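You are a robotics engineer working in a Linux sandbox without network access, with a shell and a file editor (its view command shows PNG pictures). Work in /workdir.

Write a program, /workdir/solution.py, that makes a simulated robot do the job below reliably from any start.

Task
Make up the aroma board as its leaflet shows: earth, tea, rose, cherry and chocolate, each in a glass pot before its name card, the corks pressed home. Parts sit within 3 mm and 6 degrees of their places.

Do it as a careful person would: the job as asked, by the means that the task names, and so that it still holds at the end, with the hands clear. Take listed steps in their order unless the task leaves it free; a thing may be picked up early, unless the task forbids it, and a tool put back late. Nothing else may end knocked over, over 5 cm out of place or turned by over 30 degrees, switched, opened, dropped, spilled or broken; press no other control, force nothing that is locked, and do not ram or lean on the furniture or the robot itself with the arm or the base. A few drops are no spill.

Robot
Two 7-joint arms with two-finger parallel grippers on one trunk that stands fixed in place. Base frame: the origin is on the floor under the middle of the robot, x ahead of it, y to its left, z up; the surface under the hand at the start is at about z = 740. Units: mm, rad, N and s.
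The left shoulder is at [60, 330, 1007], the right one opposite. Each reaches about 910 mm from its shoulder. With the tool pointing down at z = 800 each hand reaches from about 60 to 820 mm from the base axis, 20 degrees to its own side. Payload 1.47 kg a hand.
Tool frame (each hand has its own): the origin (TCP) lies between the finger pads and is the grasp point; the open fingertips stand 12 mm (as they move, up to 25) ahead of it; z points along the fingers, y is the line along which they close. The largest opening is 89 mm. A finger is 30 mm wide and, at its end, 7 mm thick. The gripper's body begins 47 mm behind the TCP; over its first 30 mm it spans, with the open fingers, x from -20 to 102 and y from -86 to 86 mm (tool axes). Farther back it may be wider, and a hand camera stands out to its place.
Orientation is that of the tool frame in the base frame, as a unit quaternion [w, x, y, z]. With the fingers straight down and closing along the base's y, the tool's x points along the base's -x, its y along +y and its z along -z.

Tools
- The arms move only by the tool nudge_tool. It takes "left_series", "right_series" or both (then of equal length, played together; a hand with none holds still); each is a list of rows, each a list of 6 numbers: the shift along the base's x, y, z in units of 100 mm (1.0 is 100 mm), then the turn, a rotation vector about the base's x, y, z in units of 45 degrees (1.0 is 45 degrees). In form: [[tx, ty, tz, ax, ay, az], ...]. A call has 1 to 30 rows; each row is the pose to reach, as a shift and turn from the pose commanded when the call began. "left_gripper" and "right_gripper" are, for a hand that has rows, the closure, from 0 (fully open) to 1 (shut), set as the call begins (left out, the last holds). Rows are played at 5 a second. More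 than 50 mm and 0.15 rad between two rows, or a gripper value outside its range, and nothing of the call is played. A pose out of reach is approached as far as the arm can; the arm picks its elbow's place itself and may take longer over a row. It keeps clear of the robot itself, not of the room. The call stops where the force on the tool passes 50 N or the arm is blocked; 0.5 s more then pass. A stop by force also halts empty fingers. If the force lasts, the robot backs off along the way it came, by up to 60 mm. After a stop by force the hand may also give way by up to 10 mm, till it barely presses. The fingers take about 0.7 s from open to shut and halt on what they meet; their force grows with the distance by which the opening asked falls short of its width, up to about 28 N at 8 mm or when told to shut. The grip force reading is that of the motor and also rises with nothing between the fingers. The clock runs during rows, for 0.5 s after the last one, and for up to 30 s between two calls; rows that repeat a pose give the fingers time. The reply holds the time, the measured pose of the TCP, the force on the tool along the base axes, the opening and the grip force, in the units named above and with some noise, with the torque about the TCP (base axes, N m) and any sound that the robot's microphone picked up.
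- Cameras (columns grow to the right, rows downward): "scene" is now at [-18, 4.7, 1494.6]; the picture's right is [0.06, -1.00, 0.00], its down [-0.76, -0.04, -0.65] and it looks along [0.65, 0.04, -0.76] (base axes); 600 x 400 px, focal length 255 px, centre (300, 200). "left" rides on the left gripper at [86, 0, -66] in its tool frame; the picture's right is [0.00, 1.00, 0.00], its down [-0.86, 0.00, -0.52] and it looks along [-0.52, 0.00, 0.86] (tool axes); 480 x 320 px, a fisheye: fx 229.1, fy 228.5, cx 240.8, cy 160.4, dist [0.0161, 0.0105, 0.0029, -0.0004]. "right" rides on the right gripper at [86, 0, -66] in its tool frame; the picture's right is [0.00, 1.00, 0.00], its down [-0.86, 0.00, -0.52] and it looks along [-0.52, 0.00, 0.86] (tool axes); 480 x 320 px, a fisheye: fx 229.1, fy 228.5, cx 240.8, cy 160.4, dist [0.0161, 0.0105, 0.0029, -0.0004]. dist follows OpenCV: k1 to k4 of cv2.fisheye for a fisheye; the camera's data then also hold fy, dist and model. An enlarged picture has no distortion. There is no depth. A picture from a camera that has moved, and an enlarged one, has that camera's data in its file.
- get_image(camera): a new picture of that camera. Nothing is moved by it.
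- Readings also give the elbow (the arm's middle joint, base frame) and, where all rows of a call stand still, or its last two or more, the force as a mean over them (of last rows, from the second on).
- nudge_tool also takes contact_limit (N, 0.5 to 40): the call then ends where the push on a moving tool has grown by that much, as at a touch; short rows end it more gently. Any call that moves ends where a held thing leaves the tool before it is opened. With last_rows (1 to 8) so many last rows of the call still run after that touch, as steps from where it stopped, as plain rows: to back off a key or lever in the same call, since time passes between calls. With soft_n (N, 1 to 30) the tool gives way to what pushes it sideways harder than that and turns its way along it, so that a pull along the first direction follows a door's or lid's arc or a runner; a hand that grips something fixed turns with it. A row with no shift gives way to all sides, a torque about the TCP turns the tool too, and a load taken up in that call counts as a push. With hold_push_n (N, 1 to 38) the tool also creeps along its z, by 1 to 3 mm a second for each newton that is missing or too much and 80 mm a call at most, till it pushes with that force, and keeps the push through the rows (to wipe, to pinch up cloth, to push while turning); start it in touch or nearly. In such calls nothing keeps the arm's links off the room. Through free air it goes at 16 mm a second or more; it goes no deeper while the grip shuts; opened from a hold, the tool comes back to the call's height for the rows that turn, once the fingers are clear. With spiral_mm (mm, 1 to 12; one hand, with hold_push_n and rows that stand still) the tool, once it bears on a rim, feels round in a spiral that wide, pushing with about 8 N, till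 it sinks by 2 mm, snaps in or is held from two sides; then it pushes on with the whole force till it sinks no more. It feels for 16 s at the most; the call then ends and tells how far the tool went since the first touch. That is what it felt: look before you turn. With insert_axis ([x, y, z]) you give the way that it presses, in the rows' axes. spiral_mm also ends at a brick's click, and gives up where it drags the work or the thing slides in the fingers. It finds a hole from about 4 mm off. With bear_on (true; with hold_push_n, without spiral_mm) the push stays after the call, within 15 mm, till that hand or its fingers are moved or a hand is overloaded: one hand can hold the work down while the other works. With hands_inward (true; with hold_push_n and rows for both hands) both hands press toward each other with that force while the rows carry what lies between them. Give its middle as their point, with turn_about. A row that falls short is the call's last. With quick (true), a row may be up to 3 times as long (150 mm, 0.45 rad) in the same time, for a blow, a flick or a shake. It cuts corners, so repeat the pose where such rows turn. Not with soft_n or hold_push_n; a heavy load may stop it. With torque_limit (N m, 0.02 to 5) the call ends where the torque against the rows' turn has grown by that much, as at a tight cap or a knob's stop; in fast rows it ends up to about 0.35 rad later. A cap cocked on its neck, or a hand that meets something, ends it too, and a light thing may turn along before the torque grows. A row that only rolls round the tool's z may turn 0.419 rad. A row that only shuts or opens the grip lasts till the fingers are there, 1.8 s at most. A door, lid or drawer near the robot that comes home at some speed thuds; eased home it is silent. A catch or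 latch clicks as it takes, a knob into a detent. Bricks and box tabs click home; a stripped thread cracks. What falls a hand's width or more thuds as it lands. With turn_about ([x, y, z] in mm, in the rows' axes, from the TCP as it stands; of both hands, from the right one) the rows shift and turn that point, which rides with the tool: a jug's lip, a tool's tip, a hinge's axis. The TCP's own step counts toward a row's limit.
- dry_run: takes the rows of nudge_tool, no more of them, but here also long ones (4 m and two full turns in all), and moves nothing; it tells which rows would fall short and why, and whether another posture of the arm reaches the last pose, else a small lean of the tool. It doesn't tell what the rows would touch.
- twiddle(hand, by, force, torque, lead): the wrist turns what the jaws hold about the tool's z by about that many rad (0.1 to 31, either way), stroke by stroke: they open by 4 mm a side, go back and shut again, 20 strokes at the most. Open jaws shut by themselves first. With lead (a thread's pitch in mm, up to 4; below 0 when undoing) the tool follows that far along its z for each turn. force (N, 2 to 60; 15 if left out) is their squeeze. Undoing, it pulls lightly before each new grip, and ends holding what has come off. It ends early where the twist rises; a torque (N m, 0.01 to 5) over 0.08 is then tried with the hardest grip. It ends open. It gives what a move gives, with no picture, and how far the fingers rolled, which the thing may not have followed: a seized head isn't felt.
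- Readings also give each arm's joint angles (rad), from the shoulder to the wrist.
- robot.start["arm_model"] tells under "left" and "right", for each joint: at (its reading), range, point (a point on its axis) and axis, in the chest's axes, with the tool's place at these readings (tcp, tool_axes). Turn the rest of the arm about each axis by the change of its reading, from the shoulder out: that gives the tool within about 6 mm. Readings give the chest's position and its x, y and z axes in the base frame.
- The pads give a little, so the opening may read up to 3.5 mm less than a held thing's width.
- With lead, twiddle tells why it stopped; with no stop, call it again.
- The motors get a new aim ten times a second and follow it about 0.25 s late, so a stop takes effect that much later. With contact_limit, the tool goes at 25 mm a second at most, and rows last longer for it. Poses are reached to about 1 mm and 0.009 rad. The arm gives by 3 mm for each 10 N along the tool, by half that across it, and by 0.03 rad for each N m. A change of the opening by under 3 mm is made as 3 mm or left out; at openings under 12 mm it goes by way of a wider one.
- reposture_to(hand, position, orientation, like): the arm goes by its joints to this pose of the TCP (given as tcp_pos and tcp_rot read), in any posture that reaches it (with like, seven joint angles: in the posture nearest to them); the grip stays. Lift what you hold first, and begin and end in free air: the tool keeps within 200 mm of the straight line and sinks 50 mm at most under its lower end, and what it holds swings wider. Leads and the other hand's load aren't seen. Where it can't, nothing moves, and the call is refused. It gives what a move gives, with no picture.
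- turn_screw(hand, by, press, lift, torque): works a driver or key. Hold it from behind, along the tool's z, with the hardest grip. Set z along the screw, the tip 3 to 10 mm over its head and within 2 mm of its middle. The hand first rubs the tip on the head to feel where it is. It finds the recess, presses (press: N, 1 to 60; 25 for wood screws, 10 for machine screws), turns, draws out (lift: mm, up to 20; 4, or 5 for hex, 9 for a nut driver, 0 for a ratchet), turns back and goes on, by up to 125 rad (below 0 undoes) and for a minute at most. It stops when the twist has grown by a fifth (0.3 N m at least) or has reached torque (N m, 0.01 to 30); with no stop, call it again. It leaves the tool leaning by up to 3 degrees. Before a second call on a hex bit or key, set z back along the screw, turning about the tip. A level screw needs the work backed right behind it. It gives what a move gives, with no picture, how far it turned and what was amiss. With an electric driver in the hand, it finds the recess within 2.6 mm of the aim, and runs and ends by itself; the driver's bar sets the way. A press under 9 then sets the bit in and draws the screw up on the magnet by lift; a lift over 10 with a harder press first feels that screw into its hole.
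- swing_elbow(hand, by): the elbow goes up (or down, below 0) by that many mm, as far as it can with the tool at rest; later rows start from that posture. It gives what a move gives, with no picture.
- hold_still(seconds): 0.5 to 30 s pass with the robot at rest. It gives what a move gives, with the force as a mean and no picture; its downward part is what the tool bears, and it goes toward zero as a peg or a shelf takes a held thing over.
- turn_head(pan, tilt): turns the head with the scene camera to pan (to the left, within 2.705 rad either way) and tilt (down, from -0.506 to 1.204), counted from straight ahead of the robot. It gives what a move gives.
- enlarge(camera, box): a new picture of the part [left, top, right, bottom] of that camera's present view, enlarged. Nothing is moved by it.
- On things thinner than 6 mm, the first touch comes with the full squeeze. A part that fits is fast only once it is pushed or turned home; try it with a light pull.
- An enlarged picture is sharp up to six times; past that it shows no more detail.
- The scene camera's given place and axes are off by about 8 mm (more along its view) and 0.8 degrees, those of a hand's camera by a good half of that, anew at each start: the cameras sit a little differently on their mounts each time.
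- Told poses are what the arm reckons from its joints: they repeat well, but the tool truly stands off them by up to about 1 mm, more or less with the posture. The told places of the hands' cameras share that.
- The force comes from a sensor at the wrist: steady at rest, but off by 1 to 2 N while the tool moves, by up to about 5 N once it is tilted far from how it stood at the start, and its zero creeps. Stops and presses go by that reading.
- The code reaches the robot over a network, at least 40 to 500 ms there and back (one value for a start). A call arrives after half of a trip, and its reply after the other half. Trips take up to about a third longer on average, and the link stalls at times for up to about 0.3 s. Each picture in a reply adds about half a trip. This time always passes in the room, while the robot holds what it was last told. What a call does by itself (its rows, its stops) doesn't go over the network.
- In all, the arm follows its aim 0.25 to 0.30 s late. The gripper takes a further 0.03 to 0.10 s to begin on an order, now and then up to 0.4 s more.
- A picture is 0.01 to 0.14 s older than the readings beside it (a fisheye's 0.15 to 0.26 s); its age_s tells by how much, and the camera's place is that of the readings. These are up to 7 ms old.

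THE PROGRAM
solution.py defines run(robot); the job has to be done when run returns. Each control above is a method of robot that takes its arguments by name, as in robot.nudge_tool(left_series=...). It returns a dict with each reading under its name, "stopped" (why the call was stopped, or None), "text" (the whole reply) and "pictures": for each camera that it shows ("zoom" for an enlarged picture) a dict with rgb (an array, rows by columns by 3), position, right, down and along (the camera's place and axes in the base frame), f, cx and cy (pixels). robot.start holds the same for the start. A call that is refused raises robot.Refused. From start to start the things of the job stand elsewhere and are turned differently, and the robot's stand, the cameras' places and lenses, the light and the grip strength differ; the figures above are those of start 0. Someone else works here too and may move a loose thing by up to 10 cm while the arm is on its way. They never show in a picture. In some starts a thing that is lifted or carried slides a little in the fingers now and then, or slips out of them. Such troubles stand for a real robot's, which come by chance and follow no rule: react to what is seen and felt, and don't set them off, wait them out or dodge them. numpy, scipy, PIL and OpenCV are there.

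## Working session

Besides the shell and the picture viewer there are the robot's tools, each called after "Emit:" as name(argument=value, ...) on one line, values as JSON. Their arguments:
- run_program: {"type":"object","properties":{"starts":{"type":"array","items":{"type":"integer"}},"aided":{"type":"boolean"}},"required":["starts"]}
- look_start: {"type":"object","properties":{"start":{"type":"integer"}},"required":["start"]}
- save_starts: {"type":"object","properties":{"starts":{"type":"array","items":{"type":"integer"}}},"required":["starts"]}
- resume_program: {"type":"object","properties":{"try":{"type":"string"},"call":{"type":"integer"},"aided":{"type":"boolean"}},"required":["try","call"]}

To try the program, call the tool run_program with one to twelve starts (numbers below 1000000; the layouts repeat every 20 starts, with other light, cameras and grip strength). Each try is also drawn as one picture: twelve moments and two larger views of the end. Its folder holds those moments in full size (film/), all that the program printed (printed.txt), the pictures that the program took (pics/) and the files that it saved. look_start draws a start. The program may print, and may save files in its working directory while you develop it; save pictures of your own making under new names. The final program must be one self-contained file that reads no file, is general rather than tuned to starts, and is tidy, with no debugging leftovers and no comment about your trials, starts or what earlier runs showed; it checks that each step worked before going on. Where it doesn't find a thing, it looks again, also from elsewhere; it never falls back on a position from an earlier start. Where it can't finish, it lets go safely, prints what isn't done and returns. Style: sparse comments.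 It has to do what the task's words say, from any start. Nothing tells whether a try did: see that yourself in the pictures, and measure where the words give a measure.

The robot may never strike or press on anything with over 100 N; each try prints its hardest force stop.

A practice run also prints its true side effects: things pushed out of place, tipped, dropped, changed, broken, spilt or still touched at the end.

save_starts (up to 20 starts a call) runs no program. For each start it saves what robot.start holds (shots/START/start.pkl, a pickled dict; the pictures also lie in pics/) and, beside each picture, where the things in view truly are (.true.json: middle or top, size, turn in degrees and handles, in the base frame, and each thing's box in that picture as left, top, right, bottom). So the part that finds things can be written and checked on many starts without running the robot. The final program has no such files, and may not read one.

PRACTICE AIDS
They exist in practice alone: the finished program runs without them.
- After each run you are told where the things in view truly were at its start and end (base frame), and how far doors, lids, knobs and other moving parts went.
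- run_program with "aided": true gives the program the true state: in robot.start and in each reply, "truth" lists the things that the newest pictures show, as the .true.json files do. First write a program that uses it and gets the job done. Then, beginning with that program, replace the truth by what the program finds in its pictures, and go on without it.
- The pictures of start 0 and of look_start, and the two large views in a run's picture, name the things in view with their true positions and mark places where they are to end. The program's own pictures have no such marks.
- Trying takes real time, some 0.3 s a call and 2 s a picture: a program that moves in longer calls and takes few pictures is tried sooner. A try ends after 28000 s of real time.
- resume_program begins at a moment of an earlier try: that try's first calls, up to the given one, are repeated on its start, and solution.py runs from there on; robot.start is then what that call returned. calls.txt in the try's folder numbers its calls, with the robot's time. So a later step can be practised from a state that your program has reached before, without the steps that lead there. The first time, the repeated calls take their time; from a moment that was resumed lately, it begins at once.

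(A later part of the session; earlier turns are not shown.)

Emit:
run_program(starts=[45,28,26,39,27,30], aided=true)

```text
start 45: the program ran to its end; ended at 315 s after 216 calls; force stops 0; side effects: none; picture: runs/026_start45/film.png
truly, at the start (base frame, mm): small glass pot middle [450.0, 262.0, 766.0], turned -13.0 degrees; earth clod middle [501.0, -94.0, 761.0], turned 136.0 degrees; earth name card middle [756.0, 0.0, 790.0], turned -90.0 degrees; small glass pot middle [490.0, 367.0, 776.0], turned 92.0 degrees; pressed tea ball middle [444.0, -110.0, 750.0], turned 7.0 degrees; tea name card middle [756.0, -160.0, 790.0], turned -90.0 degrees; small glass pot middle [613.0, 270.0, 776.0], turned 100.0 degrees; dried rose bud middle [483.0, 135.0, 763.0], turned 156.0 degrees; rose name card middle [756.0, 160.0, 790.0], turned -90.0 degrees; small glass pot middle [671.0, 384.0, 776.0], turned 157.0 degrees; cherry middle [515.0, 192.0, 761.0], turned -30.0 degrees; cherry name card middle [756.0, -80.0, 790.0], turned -90.0 degrees; small glass pot middle [764.0, 288.0, 776.0], turned 20.0 degrees; chocolate praline middle [455.0, -38.0, 749.0], turned -154.0 degrees; chocolate name card middle [756.0, 80.0, 790.0], turned -90.0 degrees; wide cork stopper middle [470.0, -232.0, 759.0], turned 83.0 degrees
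truly, at the end (base frame, mm): small glass pot middle [450.0, 262.0, 766.0], turned -13.0 degrees; earth clod middle [501.0, -94.0, 761.0], turned 136.0 degrees; earth name card middle [665.0, 144.0, 802.0], turned -90.0 degrees; small glass pot middle [490.0, 367.0, 776.0], turned 92.0 degrees; pressed tea ball middle [444.0, -110.0, 750.0], turned 7.0 degrees; tea name card middle [665.0, 73.0, 802.0], turned -90.0 degrees; small glass pot middle [613.0, 270.0, 776.0], turned 100.0 degrees; dried rose bud middle [483.0, 135.0, 763.0], turned 156.0 degrees; rose name card middle [665.0, 0.0, 802.0], turned -90.0 degrees; small glass pot middle [671.0, 384.0, 776.0], turned 157.0 degrees; cherry middle [515.0, 192.0, 761.0], turned -30.0 degrees; cherry name card middle [665.0, -72.0, 802.0], turned -90.0 degrees; small glass pot middle [764.0, 288.0, 776.0], turned 20.0 degrees; chocolate praline middle [455.0, -38.0, 749.0], turned -154.0 degrees; chocolate name card middle [665.0, -144.0, 802.0], turned -90.0 degrees; wide cork stopper middle [470.0, -232.0, 759.0], turned 83.0 degrees
Not done: earth pot, tea pot, rose pot, cherry pot, chocolate pot, earth aroma, tea aroma, rose aroma, cherry aroma, chocolate aroma, earth cork, tea cork, rose cork, cherry cork, chocolate cork
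calls 216 t 314.7 cpu 30

start 28: the program ran to its end; ended at 409 s after 273 calls; force stops 0; side effects: none; picture: runs/026_start28/film.png
truly, at the start (base frame, mm): small glass pot middle [444.0, 203.0, 766.0], turned 43.0 degrees; earth clod middle [428.0, -30.0, 751.0], turned 108.0 degrees; earth name card middle [756.0, 100.0, 790.0], turned -90.0 degrees; small glass pot middle [584.0, 435.0, 776.0], turned -90.0 degrees; pressed tea ball middle [521.0, 79.0, 760.0], turned -147.0 degrees; tea name card middle [756.0, -60.0, 790.0], turned -90.0 degrees; small glass pot middle [488.0, 406.0, 776.0], turned 72.0 degrees; dried rose bud middle [455.0, -30.0, 751.0], turned -90.0 degrees; rose name card middle [756.0, 260.0, 790.0], turned -90.0 degrees; small glass pot middle [675.0, 506.0, 771.0], turned 138.0 degrees; cherry middle [443.0, 99.0, 751.0], turned 55.0 degrees; cherry name card middle [756.0, 20.0, 790.0], turned -90.0 degrees; small glass pot middle [765.0, 452.0, 776.0], turned 22.0 degrees; chocolate praline middle [444.0, -132.0, 749.0], turned -58.0 degrees; chocolate name card middle [756.0, 180.0, 790.0], turned -90.0 degrees; wide cork stopper middle [519.0, 149.0, 762.0], turned 12.0 degrees
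truly, at the end (base frame, mm): small glass pot middle [444.0, 203.0, 766.0], turned 43.0 degrees; earth clod middle [428.0, -30.0, 751.0], turned 108.0 degrees; earth name card middle [665.0, 244.0, 802.0], turned -90.0 degrees; small glass pot middle [584.0, 435.0, 776.0], turned -90.0 degrees; pressed tea ball middle [521.0, 79.0, 760.0], turned -147.0 degrees; tea name card middle [665.0, 172.0, 802.0], turned -90.0 degrees; small glass pot middle [488.0, 406.0, 776.0], turned 72.0 degrees; dried rose bud middle [455.0, -30.0, 751.0], turned -90.0 degrees; rose name card middle [665.0, 99.0, 802.0], turned -90.0 degrees; small glass pot middle [675.0, 506.0, 771.0], turned 138.0 degrees; cherry middle [443.0, 99.0, 751.0], turned 55.0 degrees; cherry name card middle [665.0, 28.0, 802.0], turned -90.0 degrees; small glass pot middle [765.0, 452.0, 776.0], turned 22.0 degrees; chocolate praline middle [444.0, -132.0, 749.0], turned -58.0 degrees; chocolate name card middle [665.0, -45.0, 802.0], turned -90.0 degrees; wide cork stopper middle [519.0, 149.0, 762.0], turned 12.0 degrees
Not done: earth pot, tea pot, rose pot, cherry pot, chocolate pot, earth aroma, tea aroma, rose aroma, cherry aroma, chocolate aroma, earth cork, tea cork, rose cork, cherry cork, chocolate cork
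calls 273 t 408.6 cpu 32

start 26: the program ran to its end; ended at 365 s after 252 calls; force stops 0; side effects: none; picture: runs/026_start26/film.png
truly, at the start (base frame, mm): small glass pot middle [518.0, 145.0, 776.0], turned 52.0 degrees; earth clod middle [456.0, -142.0, 751.0], turned 139.0 degrees; earth name card middle [756.0, 50.0, 790.0], turned -90.0 degrees; small glass pot middle [643.0, 358.0, 776.0], turned -110.0 degrees; pressed tea ball middle [435.0, 166.0, 750.0], turned -150.0 degrees; tea name card middle [756.0, -110.0, 790.0], turned -90.0 degrees; small glass pot middle [629.0, 279.0, 776.0], turned -22.0 degrees; dried rose bud middle [523.0, 53.0, 763.0], turned -167.0 degrees; rose name card middle [756.0, 210.0, 790.0], turned -90.0 degrees; small glass pot middle [520.0, 455.0, 771.0], turned -168.0 degrees; cherry middle [461.0, 6.0, 751.0], turned -109.0 degrees; cherry name card middle [756.0, -30.0, 790.0], turned -90.0 degrees; small glass pot middle [758.0, 284.0, 776.0], turned 105.0 degrees; chocolate praline middle [466.0, -238.0, 749.0], turned -71.0 degrees; chocolate name card middle [756.0, 130.0, 790.0], turned -90.0 degrees; wide cork stopper middle [579.0, -194.0, 762.0], turned 25.0 degrees
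truly, at the end (base frame, mm): small glass pot middle [518.0, 145.0, 776.0], turned 52.0 degrees; earth clod middle [456.0, -142.0, 751.0], turned 139.0 degrees; earth name card middle [665.0, 194.0, 802.0], turned -90.0 degrees; small glass pot middle [643.0, 358.0, 776.0], turned -110.0 degrees; pressed tea ball middle [435.0, 166.0, 750.0], turned -150.0 degrees; tea name card middle [664.0, 122.0, 802.0], turned -90.0 degrees; small glass pot middle [629.0, 279.0, 776.0], turned -22.0 degrees; dried rose bud middle [523.0, 53.0, 763.0], turned -167.0 degrees; rose name card middle [665.0, 50.0, 802.0], turned -90.0 degrees; small glass pot middle [520.0, 455.0, 771.0], turned -168.0 degrees; cherry middle [461.0, 6.0, 751.0], turned -109.0 degrees; cherry name card middle [665.0, -23.0, 802.0], turned -90.0 degrees; small glass pot middle [758.0, 284.0, 776.0], turned 105.0 degrees; chocolate praline middle [466.0, -238.0, 749.0], turned -71.0 degrees; chocolate name card middle [664.0, -95.0, 802.0], turned -90.0 degrees; wide cork stopper middle [579.0, -194.0, 762.0], turned 25.0 degrees
Not done: earth pot, tea pot, rose pot, cherry pot, chocolate pot, earth aroma, tea aroma, rose aroma, cherry aroma, chocolate aroma, earth cork, tea cork, rose cork, cherry cork, chocolate cork
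calls 252 t 365.2 cpu 30

start 39: the program ran to its end; ended at 313 s after 193 calls; force stops 0; side effects: none; picture: runs/026_start39/film.png
truly, at the start (base frame, mm): small glass pot middle [464.0, 180.0, 772.0], turned 103.0 degrees; earth clod middle [427.0, -50.0, 751.0], turned -39.0 degrees; earth name card middle [756.0, 0.0, 790.0], turned -90.0 degrees; small glass pot middle [614.0, 318.0, 776.0], turned 102.0 degrees; pressed tea ball middle [465.0, 114.0, 750.0], turned -79.0 degrees; tea name card middle [756.0, -160.0, 790.0], turned -90.0 degrees; small glass pot middle [495.0, 332.0, 776.0], turned 65.0 degrees; dried rose bud middle [464.0, -122.0, 753.0], turned -46.0 degrees; rose name card middle [756.0, 160.0, 790.0], turned -90.0 degrees; small glass pot middle [715.0, 360.0, 776.0], turned -153.0 degrees; cherry middle [560.0, 235.0, 761.0], turned 130.0 degrees; cherry name card middle [756.0, -80.0, 790.0], turned -90.0 degrees; small glass pot middle [616.0, 248.0, 776.0], turned -179.0 degrees; chocolate praline middle [523.0, -170.0, 759.0], turned -164.0 degrees; chocolate name card middle [756.0, 80.0, 790.0], turned -90.0 degrees; wide cork stopper middle [504.0, -267.0, 762.0], turned 175.0 degrees
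truly, at the end (base frame, mm): small glass pot middle [464.0, 180.0, 772.0], turned 102.0 degrees; earth clod middle [427.0, -50.0, 751.0], turned -39.0 degrees; earth name card middle [665.0, 144.0, 802.0], turned -90.0 degrees; small glass pot middle [614.0, 318.0, 776.0], turned 102.0 degrees; pressed tea ball middle [465.0, 114.0, 750.0], turned -79.0 degrees; tea name card middle [665.0, 72.0, 802.0], turned -90.0 degrees; small glass pot middle [495.0, 332.0, 776.0], turned 65.0 degrees; dried rose bud middle [464.0, -122.0, 753.0], turned -46.0 degrees; rose name card middle [665.0, 0.0, 802.0], turned -90.0 degrees; small glass pot middle [715.0, 360.0, 776.0], turned -153.0 degrees; cherry middle [560.0, 235.0, 761.0], turned 130.0 degrees; cherry name card middle [665.0, -72.0, 802.0], turned -90.0 degrees; small glass pot middle [616.0, 248.0, 776.0], turned -179.0 degrees; chocolate praline middle [523.0, -170.0, 759.0], turned -164.0 degrees; chocolate name card middle [665.0, -144.0, 802.0], turned -89.0 degrees; wide cork stopper middle [504.0, -267.0, 762.0], turned 175.0 degrees
Not done: earth pot, tea pot, rose pot, cherry pot, chocolate pot, earth aroma, tea aroma, rose aroma, cherry aroma, chocolate aroma, earth cork, tea cork, rose cork, cherry cork, chocolate cork
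calls 193 t 313.3 cpu 29

start 27: the program ran to its end; ended at 260 s after 186 calls; force stops 0; side effects: none; picture: runs/026_start27/film.png
truly, at the start (base frame, mm): small glass pot middle [486.0, 365.0, 776.0], turned 11.0 degrees; earth clod middle [435.0, -78.0, 751.0], turned 21.0 degrees; earth name card middle [756.0, 100.0, 790.0], turned -90.0 degrees; small glass pot middle [779.0, 354.0, 776.0], turned 164.0 degrees; pressed tea ball middle [494.0, 281.0, 760.0], turned 113.0 degrees; tea name card middle [756.0, -60.0, 790.0], turned -90.0 degrees; small glass pot middle [678.0, 414.0, 776.0], turned 83.0 degrees; dried rose bud middle [486.0, 217.0, 763.0], turned 147.0 degrees; rose name card middle [756.0, 260.0, 790.0], turned -90.0 degrees; small glass pot middle [654.0, 504.0, 771.0], turned -10.0 degrees; cherry middle [544.0, 13.0, 761.0], turned -161.0 degrees; cherry name card middle [756.0, 20.0, 790.0], turned -90.0 degrees; small glass pot middle [754.0, 429.0, 776.0], turned -42.0 degrees; chocolate praline middle [430.0, 242.0, 749.0], turned -85.0 degrees; chocolate name card middle [756.0, 180.0, 790.0], turned -90.0 degrees; wide cork stopper middle [440.0, -14.0, 752.0], turned 16.0 degrees
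truly, at the end (base frame, mm): small glass pot middle [486.0, 365.0, 776.0], turned 11.0 degrees; earth clod middle [435.0, -78.0, 751.0], turned 21.0 degrees; earth name card middle [664.0, 244.0, 802.0], turned -90.0 degrees; small glass pot middle [779.0, 354.0, 776.0], turned 164.0 degrees; pressed tea ball middle [494.0, 281.0, 760.0], turned 113.0 degrees; tea name card middle [665.0, 172.0, 802.0], turned -90.0 degrees; small glass pot middle [678.0, 414.0, 776.0], turned 83.0 degrees; dried rose bud middle [486.0, 217.0, 763.0], turned 147.0 degrees; rose name card middle [665.0, 100.0, 802.0], turned -90.0 degrees; small glass pot middle [654.0, 504.0, 771.0], turned -10.0 degrees; cherry middle [544.0, 13.0, 761.0], turned -161.0 degrees; cherry name card middle [665.0, 28.0, 802.0], turned -90.0 degrees; small glass pot middle [754.0, 429.0, 776.0], turned -42.0 degrees; chocolate praline middle [430.0, 242.0, 749.0], turned -85.0 degrees; chocolate name card middle [665.0, -44.0, 802.0], turned -90.0 degrees; wide cork stopper middle [440.0, -14.0, 752.0], turned 16.0 degrees
Not done: earth pot, tea pot, rose pot, cherry pot, chocolate pot, earth aroma, tea aroma, rose aroma, cherry aroma, chocolate aroma, earth cork, tea cork, rose cork, cherry cork, chocolate cork
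calls 186 t 259.6 cpu 29

start 30: the program ran to its end; ended at 369 s after 235 calls; force stops 0; side effects: none; picture: runs/026_start30/film.png
truly, at the start (base frame, mm): small glass pot middle [516.0, 142.0, 776.0], turned -9.0 degrees; earth clod middle [508.0, -218.0, 761.0], turned 8.0 degrees; earth name card middle [756.0, 0.0, 790.0], turned -90.0 degrees; small glass pot middle [603.0, 403.0, 771.0], turned 54.0 degrees; pressed tea ball middle [447.0, 107.0, 750.0], turned 31.0 degrees; tea name card middle [756.0, -160.0, 790.0], turned -90.0 degrees; small glass pot middle [487.0, 364.0, 776.0], turned 173.0 degrees; dried rose bud middle [431.0, -5.0, 753.0], turned 89.0 degrees; rose name card middle [756.0, 160.0, 790.0], turned -90.0 degrees; small glass pot middle [734.0, 352.0, 776.0], turned -78.0 degrees; cherry middle [504.0, -170.0, 761.0], turned 100.0 degrees; cherry name card middle [756.0, -80.0, 790.0], turned -90.0 degrees; small glass pot middle [755.0, 232.0, 776.0], turned -119.0 degrees; chocolate praline middle [485.0, -3.0, 759.0], turned -127.0 degrees; chocolate name card middle [756.0, 80.0, 790.0], turned -90.0 degrees; wide cork stopper middle [503.0, -372.0, 762.0], turned 109.0 degrees
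truly, at the end (base frame, mm): small glass pot middle [516.0, 142.0, 776.0], turned -9.0 degrees; earth clod middle [508.0, -218.0, 761.0], turned 8.0 degrees; earth name card middle [665.0, 143.0, 802.0], turned -90.0 degrees; small glass pot middle [603.0, 403.0, 771.0], turned 54.0 degrees; pressed tea ball middle [447.0, 107.0, 750.0], turned 31.0 degrees; tea name card middle [664.0, 72.0, 802.0], turned -90.0 degrees; small glass pot middle [487.0, 364.0, 776.0], turned 173.0 degrees; dried rose bud middle [431.0, -5.0, 753.0], turned 89.0 degrees; rose name card middle [665.0, 0.0, 802.0], turned -90.0 degrees; small glass pot middle [734.0, 352.0, 776.0], turned -78.0 degrees; cherry middle [504.0, -170.0, 761.0], turned 100.0 degrees; cherry name card middle [665.0, -72.0, 802.0], turned -90.0 degrees; small glass pot middle [755.0, 232.0, 776.0], turned -119.0 degrees; chocolate praline middle [485.0, -3.0, 759.0], turned -127.0 degrees; chocolate name card middle [665.0, -145.0, 802.0], turned -90.0 degrees; wide cork stopper middle [503.0, -372.0, 762.0], turned 109.0 degrees
Not done: earth pot, tea pot, rose pot, cherry pot, chocolate pot, earth aroma, tea aroma, rose aroma, cherry aroma, chocolate aroma, earth cork, tea cork, rose cork, cherry cork, chocolate cork
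calls 235 t 369.2 cpu 30
```

```bash
cd /workdir && cp solution_v9_final.py solution.py; for r in runs/026_*; do echo $r; grep FOOT $r/log.txt | cut -c6-260; done
```

```text
runs/026_start26
l 0 0 IN  | foot[0.08, -0.05] tcp[0.16, -0.23] rot[0.12, 0.05, 0.17] | foot[0.28, 0.55] tcp[0.36, 0.37] rot[0.12, 0.05, 0.17] | foot[-0.08, 0.35] tcp[0.16, 0.17] rot[0.12, 0.16, 0.17] | F [-0.2, 0.4, -0.3]
r 1 0 IN  | foot[0.36, 0.39] tcp[0.37, 0.41] rot[-0.02, 0.01, 0.0] | foot[0.36, -0.31] tcp[0.37, -0.29] rot[-0.02, 0.01, 0.0] | foot[0.16, 0.19] tcp[0.17, 0.21] rot[-0.02, 0.01, 0.0] | F [0.4, -0.2, 1.0]
l 2 0 IN  | foot[-0.04, 0.3] tcp[-0.14, 0.3] rot[0.0, -0.08, 0.2] | foot[0.31, 0.64] tcp[0.06, 0.4] rot[0.17, -0.19, 0.01] | foot[0.21, 0.44] tcp[-0.04, 0.2] rot[0.17, -0.19, 0.01] | F [0.0, 0.1, 0.7]
r 3 0 IN  | foot[-0.1, -0.21] tcp[-0.6, 0.28] rot[-0.35, -0.37, -0.04] | foot[-0.1, 0.19] tcp[-0.6, 0.68] rot[-0.35, -0.37, -0.04] | foot[0.2, -0.51] tcp[-0.3, -0.02] rot[-0.35, -0.37, -0.04] | F [0.0, -0.6, 1.0]
l 4 0 OUT | foot[-0.36, -0.13] tcp[-0.15, -0.35] rot[0.15, 0.15, -0.12] | foot[-0.56, 0.28] tcp[-0.35, -0.15] rot[0.3, 0.15, -0.19] | foot[-0.76, 0.48] tcp[-0.55, 0.05] rot[0.3, 0.15, -0.19] | F [0.2, 0.3, 0.0]
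l 4 1 OUT | foot[0.07, -0.4] tcp[-0.04, -0.34] rot[-0.04, -0.07, 0.31] | foot[0.07, -0.1] tcp[-0.04, -0.04] rot[-0.04, -0.07, 0.31] | foot[-0.59, 0.7] tcp[-0.54, 0.76] rot[-0.04, 0.04, 0.31] | F [0.0, 0.4, 0.0]
l 4 2 OUT | foot[0.52, -0.29] tcp[0.65, -0.31] rot[0.01, 0.09, -0.03] | foot[0.92, -0.09] tcp[1.05, -0.11] rot[0.01, 0.09, -0.03] | foot[0.98, -0.08] tcp[0.95, -0.11] rot[0.02, -0.02, -0.03] | F [-0.1, 0.3, 0.7]
l 4 3 OUT | foot[-0.79, -0.05] tcp[-0.79, -0.12] rot[0.05, -0.0, -0.24] | foot[-0.69, -0.25] tcp[-0.69, -0.32] rot[0.05, -0.0, -0.24] | foot[-0.5, 0.66] tcp[-0.29, 0.48] rot[0.12, 0.14, -0.1] | F [-0.1, 0.3, -0.1]
l 4 4 IN  | foot[0.48, 0.79] tcp[0.4, 0.82] rot[-0.02, -0.06, -0.06] | foot[0.5, 0.89] tcp[0.1, 0.92] rot[-0.02, -0.28, -0.06] | foot[0.62, 0.88] tcp[-0.0, 1.02] rot[-0.09, -0.42, -0.21] | F [-0.3, 1.1, 2.8]
runs/026_start27
l 0 0 IN  | foot[-0.12, 0.69] tcp[-0.22, 0.34] rot[0.26, -0.08, 0.06] | foot[0.18, 0.29] tcp[0.08, -0.06] rot[0.26, -0.08, 0.06] | foot[0.18, 0.04] tcp[0.08, -0.16] rot[0.15, -0.08, 0.03] | F [-0.2, -0.1, 0.7]
l 1 0 IN  | foot[-0.4, 0.1] tcp[-0.48, -0.15] rot[0.19, -0.06, 0.29] | foot[-0.1, 0.3] tcp[-0.18, 0.05] rot[0.19, -0.06, 0.29] | foot[0.4, 0.45] tcp[0.32, 0.35] rot[0.08, -0.06, 0.26] | F [-0.3, 0.0, 0.7]
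l 2 0 IN  | foot[-0.02, -0.01] tcp[-0.18, 0.29] rot[-0.22, -0.12, 0.12] | foot[0.58, -0.56] tcp[0.42, -0.31] rot[-0.18, -0.12, 0.01] | foot[0.18, -0.66] tcp[0.02, -0.41] rot[-0.18, -0.12, 0.01] | F [-0.1, -0.1, 0.8]
l 3 0 IN  | foot[0.17, -0.32] tcp[0.27, -0.19] rot[-0.09, 0.07, -0.07] | foot[0.07, -0.42] tcp[0.17, -0.29] rot[-0.09, 0.07, -0.07] | foot[0.27, -0.02] tcp[0.37, 0.11] rot[-0.09, 0.07, -0.07] | F [-0.3, 0.3, 0.9]
l 4 0 IN  | foot[-0.33, -0.25] tcp[-0.1, 0.03] rot[-0.21, 0.17, 0.03] | foot[-0.33, 0.3] tcp[-0.1, 0.43] rot[-0.1, 0.17, 0.06] | foot[-0.33, -0.3] tcp[-0.1, -0.17] rot[-0.1, 0.17, 0.06] | F [0.4, -0.1, 0.9]
runs/026_start28
l 0 0 OUT | foot[0.42, 0.17] tcp[0.49, 0.14] rot[0.03, 0.05, 0.12] | foot[0.12, -0.03] tcp[0.19, -0.06] rot[0.03, 0.05, 0.12] | foot[0.12, 0.01] tcp[0.19, 0.04] rot[-0.01, 0.05, 0.22] | F [0.3, 1.0, 0.6]
l 0 1 OUT | foot[-0.06, 0.29] tcp[-0.26, 0.18] rot[0.07, -0.14, -0.25] | foot[0.3, -0.11] tcp[-0.06, -0.22] rot[0.07, -0.25, -0.25] | foot[0.24, 0.15] tcp[0.04, -0.12] rot[0.18, -0.14, -0.22] | F [0.2, 0.9, 0.4]
l 0 2 OUT | foot[1.31, -1.12] tcp[0.9, -0.8] rot[-0.22, -0.29, -0.15] | foot[1.81, -0.66] tcp[1.4, -0.5] rot[-0.11, -0.29, -0.12] | foot[1.61, 0.04] tcp[1.2, 0.2] rot[-0.11, -0.29, -0.12] | F [0.1, 1.2, 1.8]
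l 0 3 IN  | foot[-0.24, -0.12] tcp[-0.46, -0.44] rot[0.22, -0.15, 0.06] | foot[-0.34, -0.02] tcp[-0.56, -0.34] rot[0.22, -0.15, 0.06] | foot[-0.94, 0.48] tcp[-1.16, 0.16] rot[0.22, -0.15, 0.06] | F [0.6, 1.1, 1.0]
l 1 0 IN  | foot[0.34, 0.23] tcp[0.41, 0.06] rot[0.13, 0.06, 0.17] | foot[-0.86, 0.33] tcp[-0.79, 0.16] rot[0.13, 0.06, 0.17] | foot[-0.36, 0.33] tcp[-0.29, 0.16] rot[0.13, 0.06, 0.17] | F [0.5, 0.3, 1.2]
l 2 0 IN  | foot[0.54, -0.39] tcp[0.46, -0.29] rot[-0.07, -0.06, -0.07] | foot[0.15, -0.24] tcp[0.06, -0.29] rot[0.04, -0.06, -0.04] | foot[0.14, -0.49] tcp[0.06, -0.39] rot[-0.07, -0.06, -0.07] | F [1.1, 0.6, 1.4]
l 3 0 OUT | foot[-0.08, -0.45] tcp[0.33, -0.46] rot[0.01, 0.28, 0.14] | foot[0.12, -0.19] tcp[0.53, -0.26] rot[0.05, 0.28, 0.03] | foot[-0.6, 0.01] tcp[0.03, -0.16] rot[0.12, 0.42, 0.17] | F [0.6, 1.2, 0.5]
l 3 1 OUT | foot[0.37, 0.37] tcp[0.33, 0.22] rot[0.1, -0.03, -0.23] | foot[0.57, 1.07] tcp[0.53, 0.92] rot[0.1, -0.03, -0.23] | foot[0.04, -0.7] tcp[-0.17, -0.58] rot[-0.07, -0.14, 0.32] | F [0.8, 0.5, 0.6]
l 3 2 OUT | foot[1.15, -0.0] tcp[0.76, -0.05] rot[0.03, -0.26, 0.17] | foot[1.15, 0.15] tcp[0.76, 0.05] rot[0.07, -0.26, 0.06] | foot[1.35, -0.7] tcp[0.96, -0.75] rot[0.03, -0.26, 0.17] | F [0.2, 1.0, 1.8]
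l 3 3 IN  | foot[-0.26, -0.1] tcp[-0.62, -0.11] rot[0.01, -0.24, 0.14] | foot[-0.36, -0.06] tcp[-0.72, 0.09] rot[-0.1, -0.24, 0.11] | foot[-0.72, 0.4] tcp[-0.92, 0.39] rot[0.01, -0.13, 0.14] | F [0.9, 0.8, 0.9]
l 4 0 IN  | foot[0.31, -0.18] tcp[0.2, -0.12] rot[-0.04, -0.07, 0.25] | foot[0.31, 0.02] tcp[0.2, 0.08] rot[-0.04, -0.07, 0.25] | foot[-0.19, -0.58] tcp[-0.3, -0.52] rot[-0.04, -0.07, 0.25] | F [0.5, 0.1, 1.2]
runs/026_start30
l 0 0 OUT | foot[-0.67, 0.35] tcp[-0.29, 0.2] rot[0.1, 0.26, -0.12] | foot[-0.17, 0.8] tcp[0.21, 0.5] rot[0.21, 0.26, -0.08] | foot[-0.17, 0.9] tcp[0.21, 0.6] rot[0.21, 0.26, -0.08] | F [0.8, 1.3, -0.6]
l 0 1 OUT | foot[0.1, -0.0] tcp[0.1, -0.04] rot[0.03, -0.01, 0.36] | foot[-0.2, -0.1] tcp[-0.2, -0.14] rot[0.03, -0.01, 0.36] | foot[0.01, 0.46] tcp[-0.0, 0.36] rot[0.07, -0.01, 0.26] | F [0.6, 1.5, -0.7]
l 0 2 OUT | foot[0.97, 0.17] tcp[1.06, 0.27] rot[-0.07, 0.06, 0.14] | foot[0.87, 0.16] tcp[0.96, 0.17] rot[-0.0, 0.06, 0.28] | foot[0.67, 0.17] tcp[0.76, 0.27] rot[-0.07, 0.06, 0.14] | F [0.9, 1.1, -0.5]
l 0 3 IN  | foot[-0.7, -0.44] tcp[-0.9, -0.3] rot[-0.09, -0.14, 0.0] | foot[-0.5, -0.14] tcp[-0.7, -0.0] rot[-0.09, -0.14, 0.0] | foot[-0.4, 0.76] tcp[-0.6, 0.9] rot[-0.09, -0.14, 0.0] | F [0.9, 2.5, -0.1]
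r 1 0 IN  | foot[0.26, -0.1] tcp[0.27, -0.01] rot[-0.07, 0.01, 0.03] | foot[0.06, -0.2] tcp[0.07, -0.11] rot[-0.07, 0.01, 0.03] | foot[0.06, -0.05] tcp[0.07, -0.11] rot[0.04, 0.01, 0.06] | F [-0.2, -0.3, 0.3]
l 2 0 IN  | foot[-0.1, 0.04] tcp[0.1, -0.29] rot[0.25, 0.14, 0.04] | foot[0.85, 0.07] tcp[0.7, -0.09] rot[0.12, -0.11, -0.35] | foot[0.45, 0.37] tcp[0.3, 0.21] rot[0.12, -0.11, -0.35] | F [0.6, 0.8, -0.1]
r 3 0 IN  | foot[-0.34, -0.2] tcp[-0.57, -0.12] rot[-0.06, -0.17, 0.07] | foot[0.06, -0.4] tcp[-0.17, -0.32] rot[-0.06, -0.17, 0.07] | foot[-0.43, 0.31] tcp[-0.67, 0.28] rot[0.02, -0.17, 0.21] | F [-0.3, -1.3, 0.7]
l 4 0 IN  | foot[-0.02, 0.38] tcp[-0.05, 0.21] rot[0.12, -0.03, 0.0] | foot[0.38, -0.02] tcp[0.15, -0.19] rot[0.12, -0.17, 0.0] | foot[0.28, -0.37] tcp[0.05, -0.39] rot[0.02, -0.17, -0.03] | F [0.7, 0.9, 0.4]
runs/026_start39
l 0 0 IN  | foot[-0.3, -0.38] tcp[0.12, -0.27] rot[-0.08, 0.31, 0.04] | foot[-0.2, -0.18] tcp[0.22, -0.07] rot[-0.08, 0.31, 0.04] | foot[-0.1, -0.38] tcp[0.32, -0.27] rot[-0.08, 0.31, 0.04] | F [0.1, -0.2, 0.3]
r 1 0 IN  | foot[0.13, -0.02] tcp[0.23, -0.13] rot[0.08, 0.08, -0.12] | foot[0.23, 0.18] tcp[0.33, 0.07] rot[0.08, 0.08, -0.12] | foot[0.43, 0.58] tcp[0.33, 0.47] rot[0.08, -0.07, -0.12] | F [0.0, 1.2, 0.9]
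l 2 0 IN  | foot[0.2, -0.99] tcp[0.15, -0.67] rot[-0.23, -0.04, -0.08] | foot[-0.6, -0.79] tcp[-0.65, -0.47] rot[-0.23, -0.04, -0.08] | foot[-0.3, -0.19] tcp[-0.35, 0.13] rot[-0.23, -0.04, -0.08] | F [-0.2, -0.2, 0.0]
r 3 0 IN  | foot[0.44, -0.13] tcp[0.35, 0.02] rot[-0.11, -0.07, 0.22] | foot[-0.26, -0.23] tcp[-0.35, -0.08] rot[-0.11, -0.07, 0.22] | foot[-0.16, -0.23] tcp[-0.25, -0.08] rot[-0.11, -0.07, 0.22] | F [-0.4, 1.2, 0.6]
l 4 0 IN  | foot[0.19, -0.53] tcp[0.13, -0.26] rot[-0.2, -0.04, 0.32] | foot[0.09, -0.73] tcp[0.03, -0.46] rot[-0.2, -0.04, 0.32] | foot[0.19, -0.73] tcp[0.13, -0.46] rot[-0.2, -0.04, 0.32] | F [-0.4, -0.2, 0.3]
runs/026_start45
l 0 0 IN  | foot[-0.31, -0.3] tcp[-0.25, -0.34] rot[0.03, 0.05, 0.0] | foot[-0.21, 0.2] tcp[-0.15, 0.16] rot[0.03, 0.05, 0.0] | foot[0.24, 0.3] tcp[0.15, 0.26] rot[0.03, -0.06, 0.0] | F [0.1, -0.2, 0.6]
r 1 0 IN  | foot[-0.55, 0.15] tcp[-0.49, 0.34] rot[-0.13, 0.04, -0.04] | foot[-0.2, -0.25] tcp[-0.19, -0.06] rot[-0.13, 0.01, -0.04] | foot[0.2, 0.45] tcp[0.21, 0.64] rot[-0.13, 0.01, -0.04] | F [-0.1, -0.6, 0.4]
l 2 0 IN  | foot[0.76, -0.14] tcp[0.47, -0.18] rot[0.03, -0.22, 0.32] | foot[0.56, -0.28] tcp[0.27, -0.18] rot[-0.07, -0.22, -0.19] | foot[0.61, 0.22] tcp[0.47, 0.32] rot[-0.07, -0.1, -0.19] | F [0.5, -0.2, 0.3]
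r 3 0 IN  | foot[-0.36, 0.76] tcp[-0.41, 0.45] rot[0.23, -0.05, 0.17] | foot[0.24, 0.26] tcp[0.19, -0.05] rot[0.23, -0.05, 0.17] | foot[-0.26, 0.26] tcp[-0.31, -0.05] rot[0.23, -0.05, 0.17] | F [-0.3, -0.8, 0.5]
l 4 0 OUT | foot[0.47, 0.19] tcp[0.3, 0.17] rot[0.02, -0.13, 0.12] | foot[0.17, -0.61] tcp[-0.0, -0.63] rot[0.02, -0.13, 0.12] | foot[-0.03, -0.36] tcp[-0.2, -0.53] rot[0.13, -0.13, 0.16] | F [0.1, -0.4, -0.1]
l 4 1 OUT | foot[-0.04, -0.17] tcp[0.33, -0.13] rot[-0.03, 0.28, 0.3] | foot[-0.24, -0.62] tcp[0.13, -0.43] rot[-0.14, 0.28, 0.27] | foot[0.06, -0.27] tcp[0.43, -0.23] rot[-0.03, 0.28, 0.3] | F [0.4, -0.7, 0.0]
l 4 2 IN  | foot[0.66, 0.07] tcp[0.81, 0.07] rot[-0.0, 0.1, 0.03] | foot[0.66, 0.07] tcp[0.81, 0.07] rot[-0.0, 0.1, 0.03] | foot[0.06, -0.43] tcp[0.21, -0.43] rot[-0.0, 0.1, 0.03] | F [0.4, -0.7, 0.5]
```

```bash
cd /workdir && cmp solution.py solution_v9_final.py && echo SAME && wc -l solution.py && python -m py_compile solution.py && echo OK && grep -nE "open\(|np\.load|pickle|truth|imwrite|\.save\(" solution.py; grep -n "#" solution.py | head -80; ls
```

```text
SAME
1904 solution.py
OK
13:NAMES = ('earth', 'tea', 'rose', 'cherry', 'chocolate')  # left to right, as on the leaflet
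16:# The kit. The board's frame lies on its top, in the middle of the middle recess.
111:    sunk: float = 0.  # how much of its foot is hidden in a slot or holder
112:    close: bool = False  # whether a hand's camera has seen it
113:    tries: tuple = ()  # the hands that have gone for it in vain
149:# ---------------------------------------------------------------- pictures
247:# ---------------------------------------------------------------- outlines and their fit
422:# ---------------------------------------------------------------- finding things
424:# Colours as log red/green, log blue/green and log brightness, all relative to the mat.
434:# Places on a card's face: its name, its emblem and its blank foot.
769:# ---------------------------------------------------------------- the arms
984:# ---------------------------------------------------------------- planning
989:GRAZE = 5.  # by this much the ground may stop the fingertips short beside a fallen card
1048:    grip: Pose  # the thing in the tool's frame
1249:# ---------------------------------------------------------------- keeping track of the table
1275:        self.done = set()  # (kind, index of the seat)
1277:        self.ghosts = []  # what a closer look didn't bear out
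1278:        self.upset = {'pot'}  # kinds of which one may lie on its side
1464:# ---------------------------------------------------------------- the job
1476:    # ------------------------------------------------------------ choosing
1534:    # ------------------------------------------------------------ picking up
1612:    # ------------------------------------------------------------ putting in
1752:    # ------------------------------------------------------------ checking
1800:    # ------------------------------------------------------------ the whole
__pycache__
ar.py
build.py
cal25.pkl
cands.pkl
devlib.py
devwrap.py
dropper.py
ds.pkl
ds.py
end018.png
end019a.png
end019b.png
end022.png
end023.png
end024a.png
end024b.png
endv.py
ev.py
ev2.py
exp_foot.py
explore1.py
explore2.py
explore3.py
explore4.py
explore5.py
explore6.py
fing.py
fit0.py
fit1.py
inj25.py
inj25b.py
k1.py
kin.py
kin0.py
lg.py
log.txt
m1.py
m2.py
m3.py
miss.png
mkinj.py
mounts.pkl
o1.txt
o2.txt
off.py
pics
rim.pkl
runs
s25.png
s39.png
sheet.py
shots
show1.py
solution.py
solution_v7_final.py
solution_v9_final.py
src
src_v1
src_v2
src_v3
src_v4
src_v5
src_v6
src_v7
src_v8
src_v9
start0
stop1.py
summ.py
summ2.py
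t1.py
t10.out
t10.py
t2.py
t3.py
t4.py
t5.py
t6.py
t7.py
t8.py
t9.py
tl.py
tr.py
tr2.py
u1.py
u10.py
u11.py
u12.py
u13.py
u14.py
u15.py
u2.py
u3.py
u4.py
u5.py
u6.py
u7.py
u8.py
u9.py
v
vis0.py
w1.py
w2.py
w3.py
w4.py
w5.py
w6.py
w7.py
w8.py
x1.py
x10.py
x2.py
x3.py
x4.py
x5.py
x6.py
x7.py
x8.py
x9.py
y1.py
y1_card.txt
y1_pot.txt
y2.py
y3.py
y4.py
y5.py
y6.py
y7.py
y8.py
z1.py
z2.png
z2.py
z3.py
z4.py
z5.py
z6.py
z7.py
z8.py
z9.py
```

```bash
cd /workdir && ls -d runs/024_* && d=$(ls -d runs/024_* | head -1) && ls $d && cat summ2.py | head -60 && for d in runs/024_*; do echo "== $d"; tail -n 4 $d/printed.txt; done
```

```text
runs/024_start31
runs/024_start32
runs/024_start33
runs/024_start34
runs/024_start35
runs/024_start36
runs/024_start38
runs/024_start39
runs/024_start40
runs/024_start45
runs/024_start47
runs/024_start57
calls.txt
film
film.png
pics
printed.txt
solution.py
import json,glob
for s in range(20):
    T={}
    best=[]
    for c in('scene','left','right'):
        for t in json.load(open(f'shots/{s}/pics/000_{c}.true.json'))['things']:
            T[(t['name'],tuple(t['centre']))]=t
    by=[t['centre'][1] for t in T.values() if t['name']=='earth name card'][0]
    f=lambda t:f"({t['centre'][0]:.0f},{t['centre'][1]:.0f}{',t%d'%t['tilt'] if t['tilt'] else ''})"
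    print(s,'by',by,'P',''.join(f(t) for t in T.values() if 'pot' in t['name']),'C',''.join(f(t) for t in T.values() if 'cork' in t['name']),' '.join(k[0]+f(t) for k in('earth clod','tea ball','rose bud','cherry','praline') for t in T.values() if t['name'].endswith(k)))
== runs/024_start31
The aroma board is made up.
== runs/024_start32
The aroma board is made up.
== runs/024_start33
rose pot: the pot has moved
The aroma board is made up.
== runs/024_start34
The aroma board is made up.
== runs/024_start35
cherry aroma: the aroma has moved
chocolate aroma: the aroma has slipped out
The aroma board is made up.
== runs/024_start36
The aroma board is made up.
== runs/024_start38
rose aroma: the aroma is not between the fingers
The aroma board is made up.
== runs/024_start39
tea pot: the pot is not between the fingers
The aroma board is made up.
== runs/024_start40
The aroma board is made up.
== runs/024_start45
earth aroma: the aroma has moved
The aroma board is made up.
== runs/024_start47
earth aroma: the aroma is not between the fingers
The aroma board is made up.
== runs/024_start57
The aroma board is made up.
```

```bash
cd /workdir && for d in runs/024_*; do echo "== $d"; cat $d/printed.txt | cut -c1-200 | head -30; done; cat endv.py
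```

```text
== runs/024_start31
The aroma board is made up.
== runs/024_start32
The aroma board is made up.
== runs/024_start33
rose pot: the pot has moved
The aroma board is made up.
== runs/024_start34
The aroma board is made up.
== runs/024_start35
cherry aroma: the aroma has moved
chocolate aroma: the aroma has slipped out
The aroma board is made up.
== runs/024_start36
The aroma board is made up.
== runs/024_start38
rose aroma: the aroma is not between the fingers
The aroma board is made up.
== runs/024_start39
tea pot: the pot is not between the fingers
The aroma board is made up.
== runs/024_start40
The aroma board is made up.
== runs/024_start45
earth aroma: the aroma has moved
The aroma board is made up.
== runs/024_start47
earth aroma: the aroma is not between the fingers
The aroma board is made up.
== runs/024_start57
The aroma board is made up.
import sys,glob,os
from PIL import Image,ImageDraw
rs=sys.argv[2:];S=300
o=Image.new('RGB',(S*5,S*len(rs)))
for j,r in enumerate(rs):
    z=sorted(glob.glob(f'runs/{r}/pics/*_zoom.png'),key=lambda p:int(os.path.basename(p).split('_')[0]))[-5:]
    for i,p in enumerate(z):
        im=Image.open(p).convert('RGB').resize((S,S)); ImageDraw.Draw(im).text((4,4),r+' '+os.path.basename(p),fill=(255,255,0)); o.paste(im,(i*S,j*S))
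o.save(sys.argv[1]);print(o.size)
```

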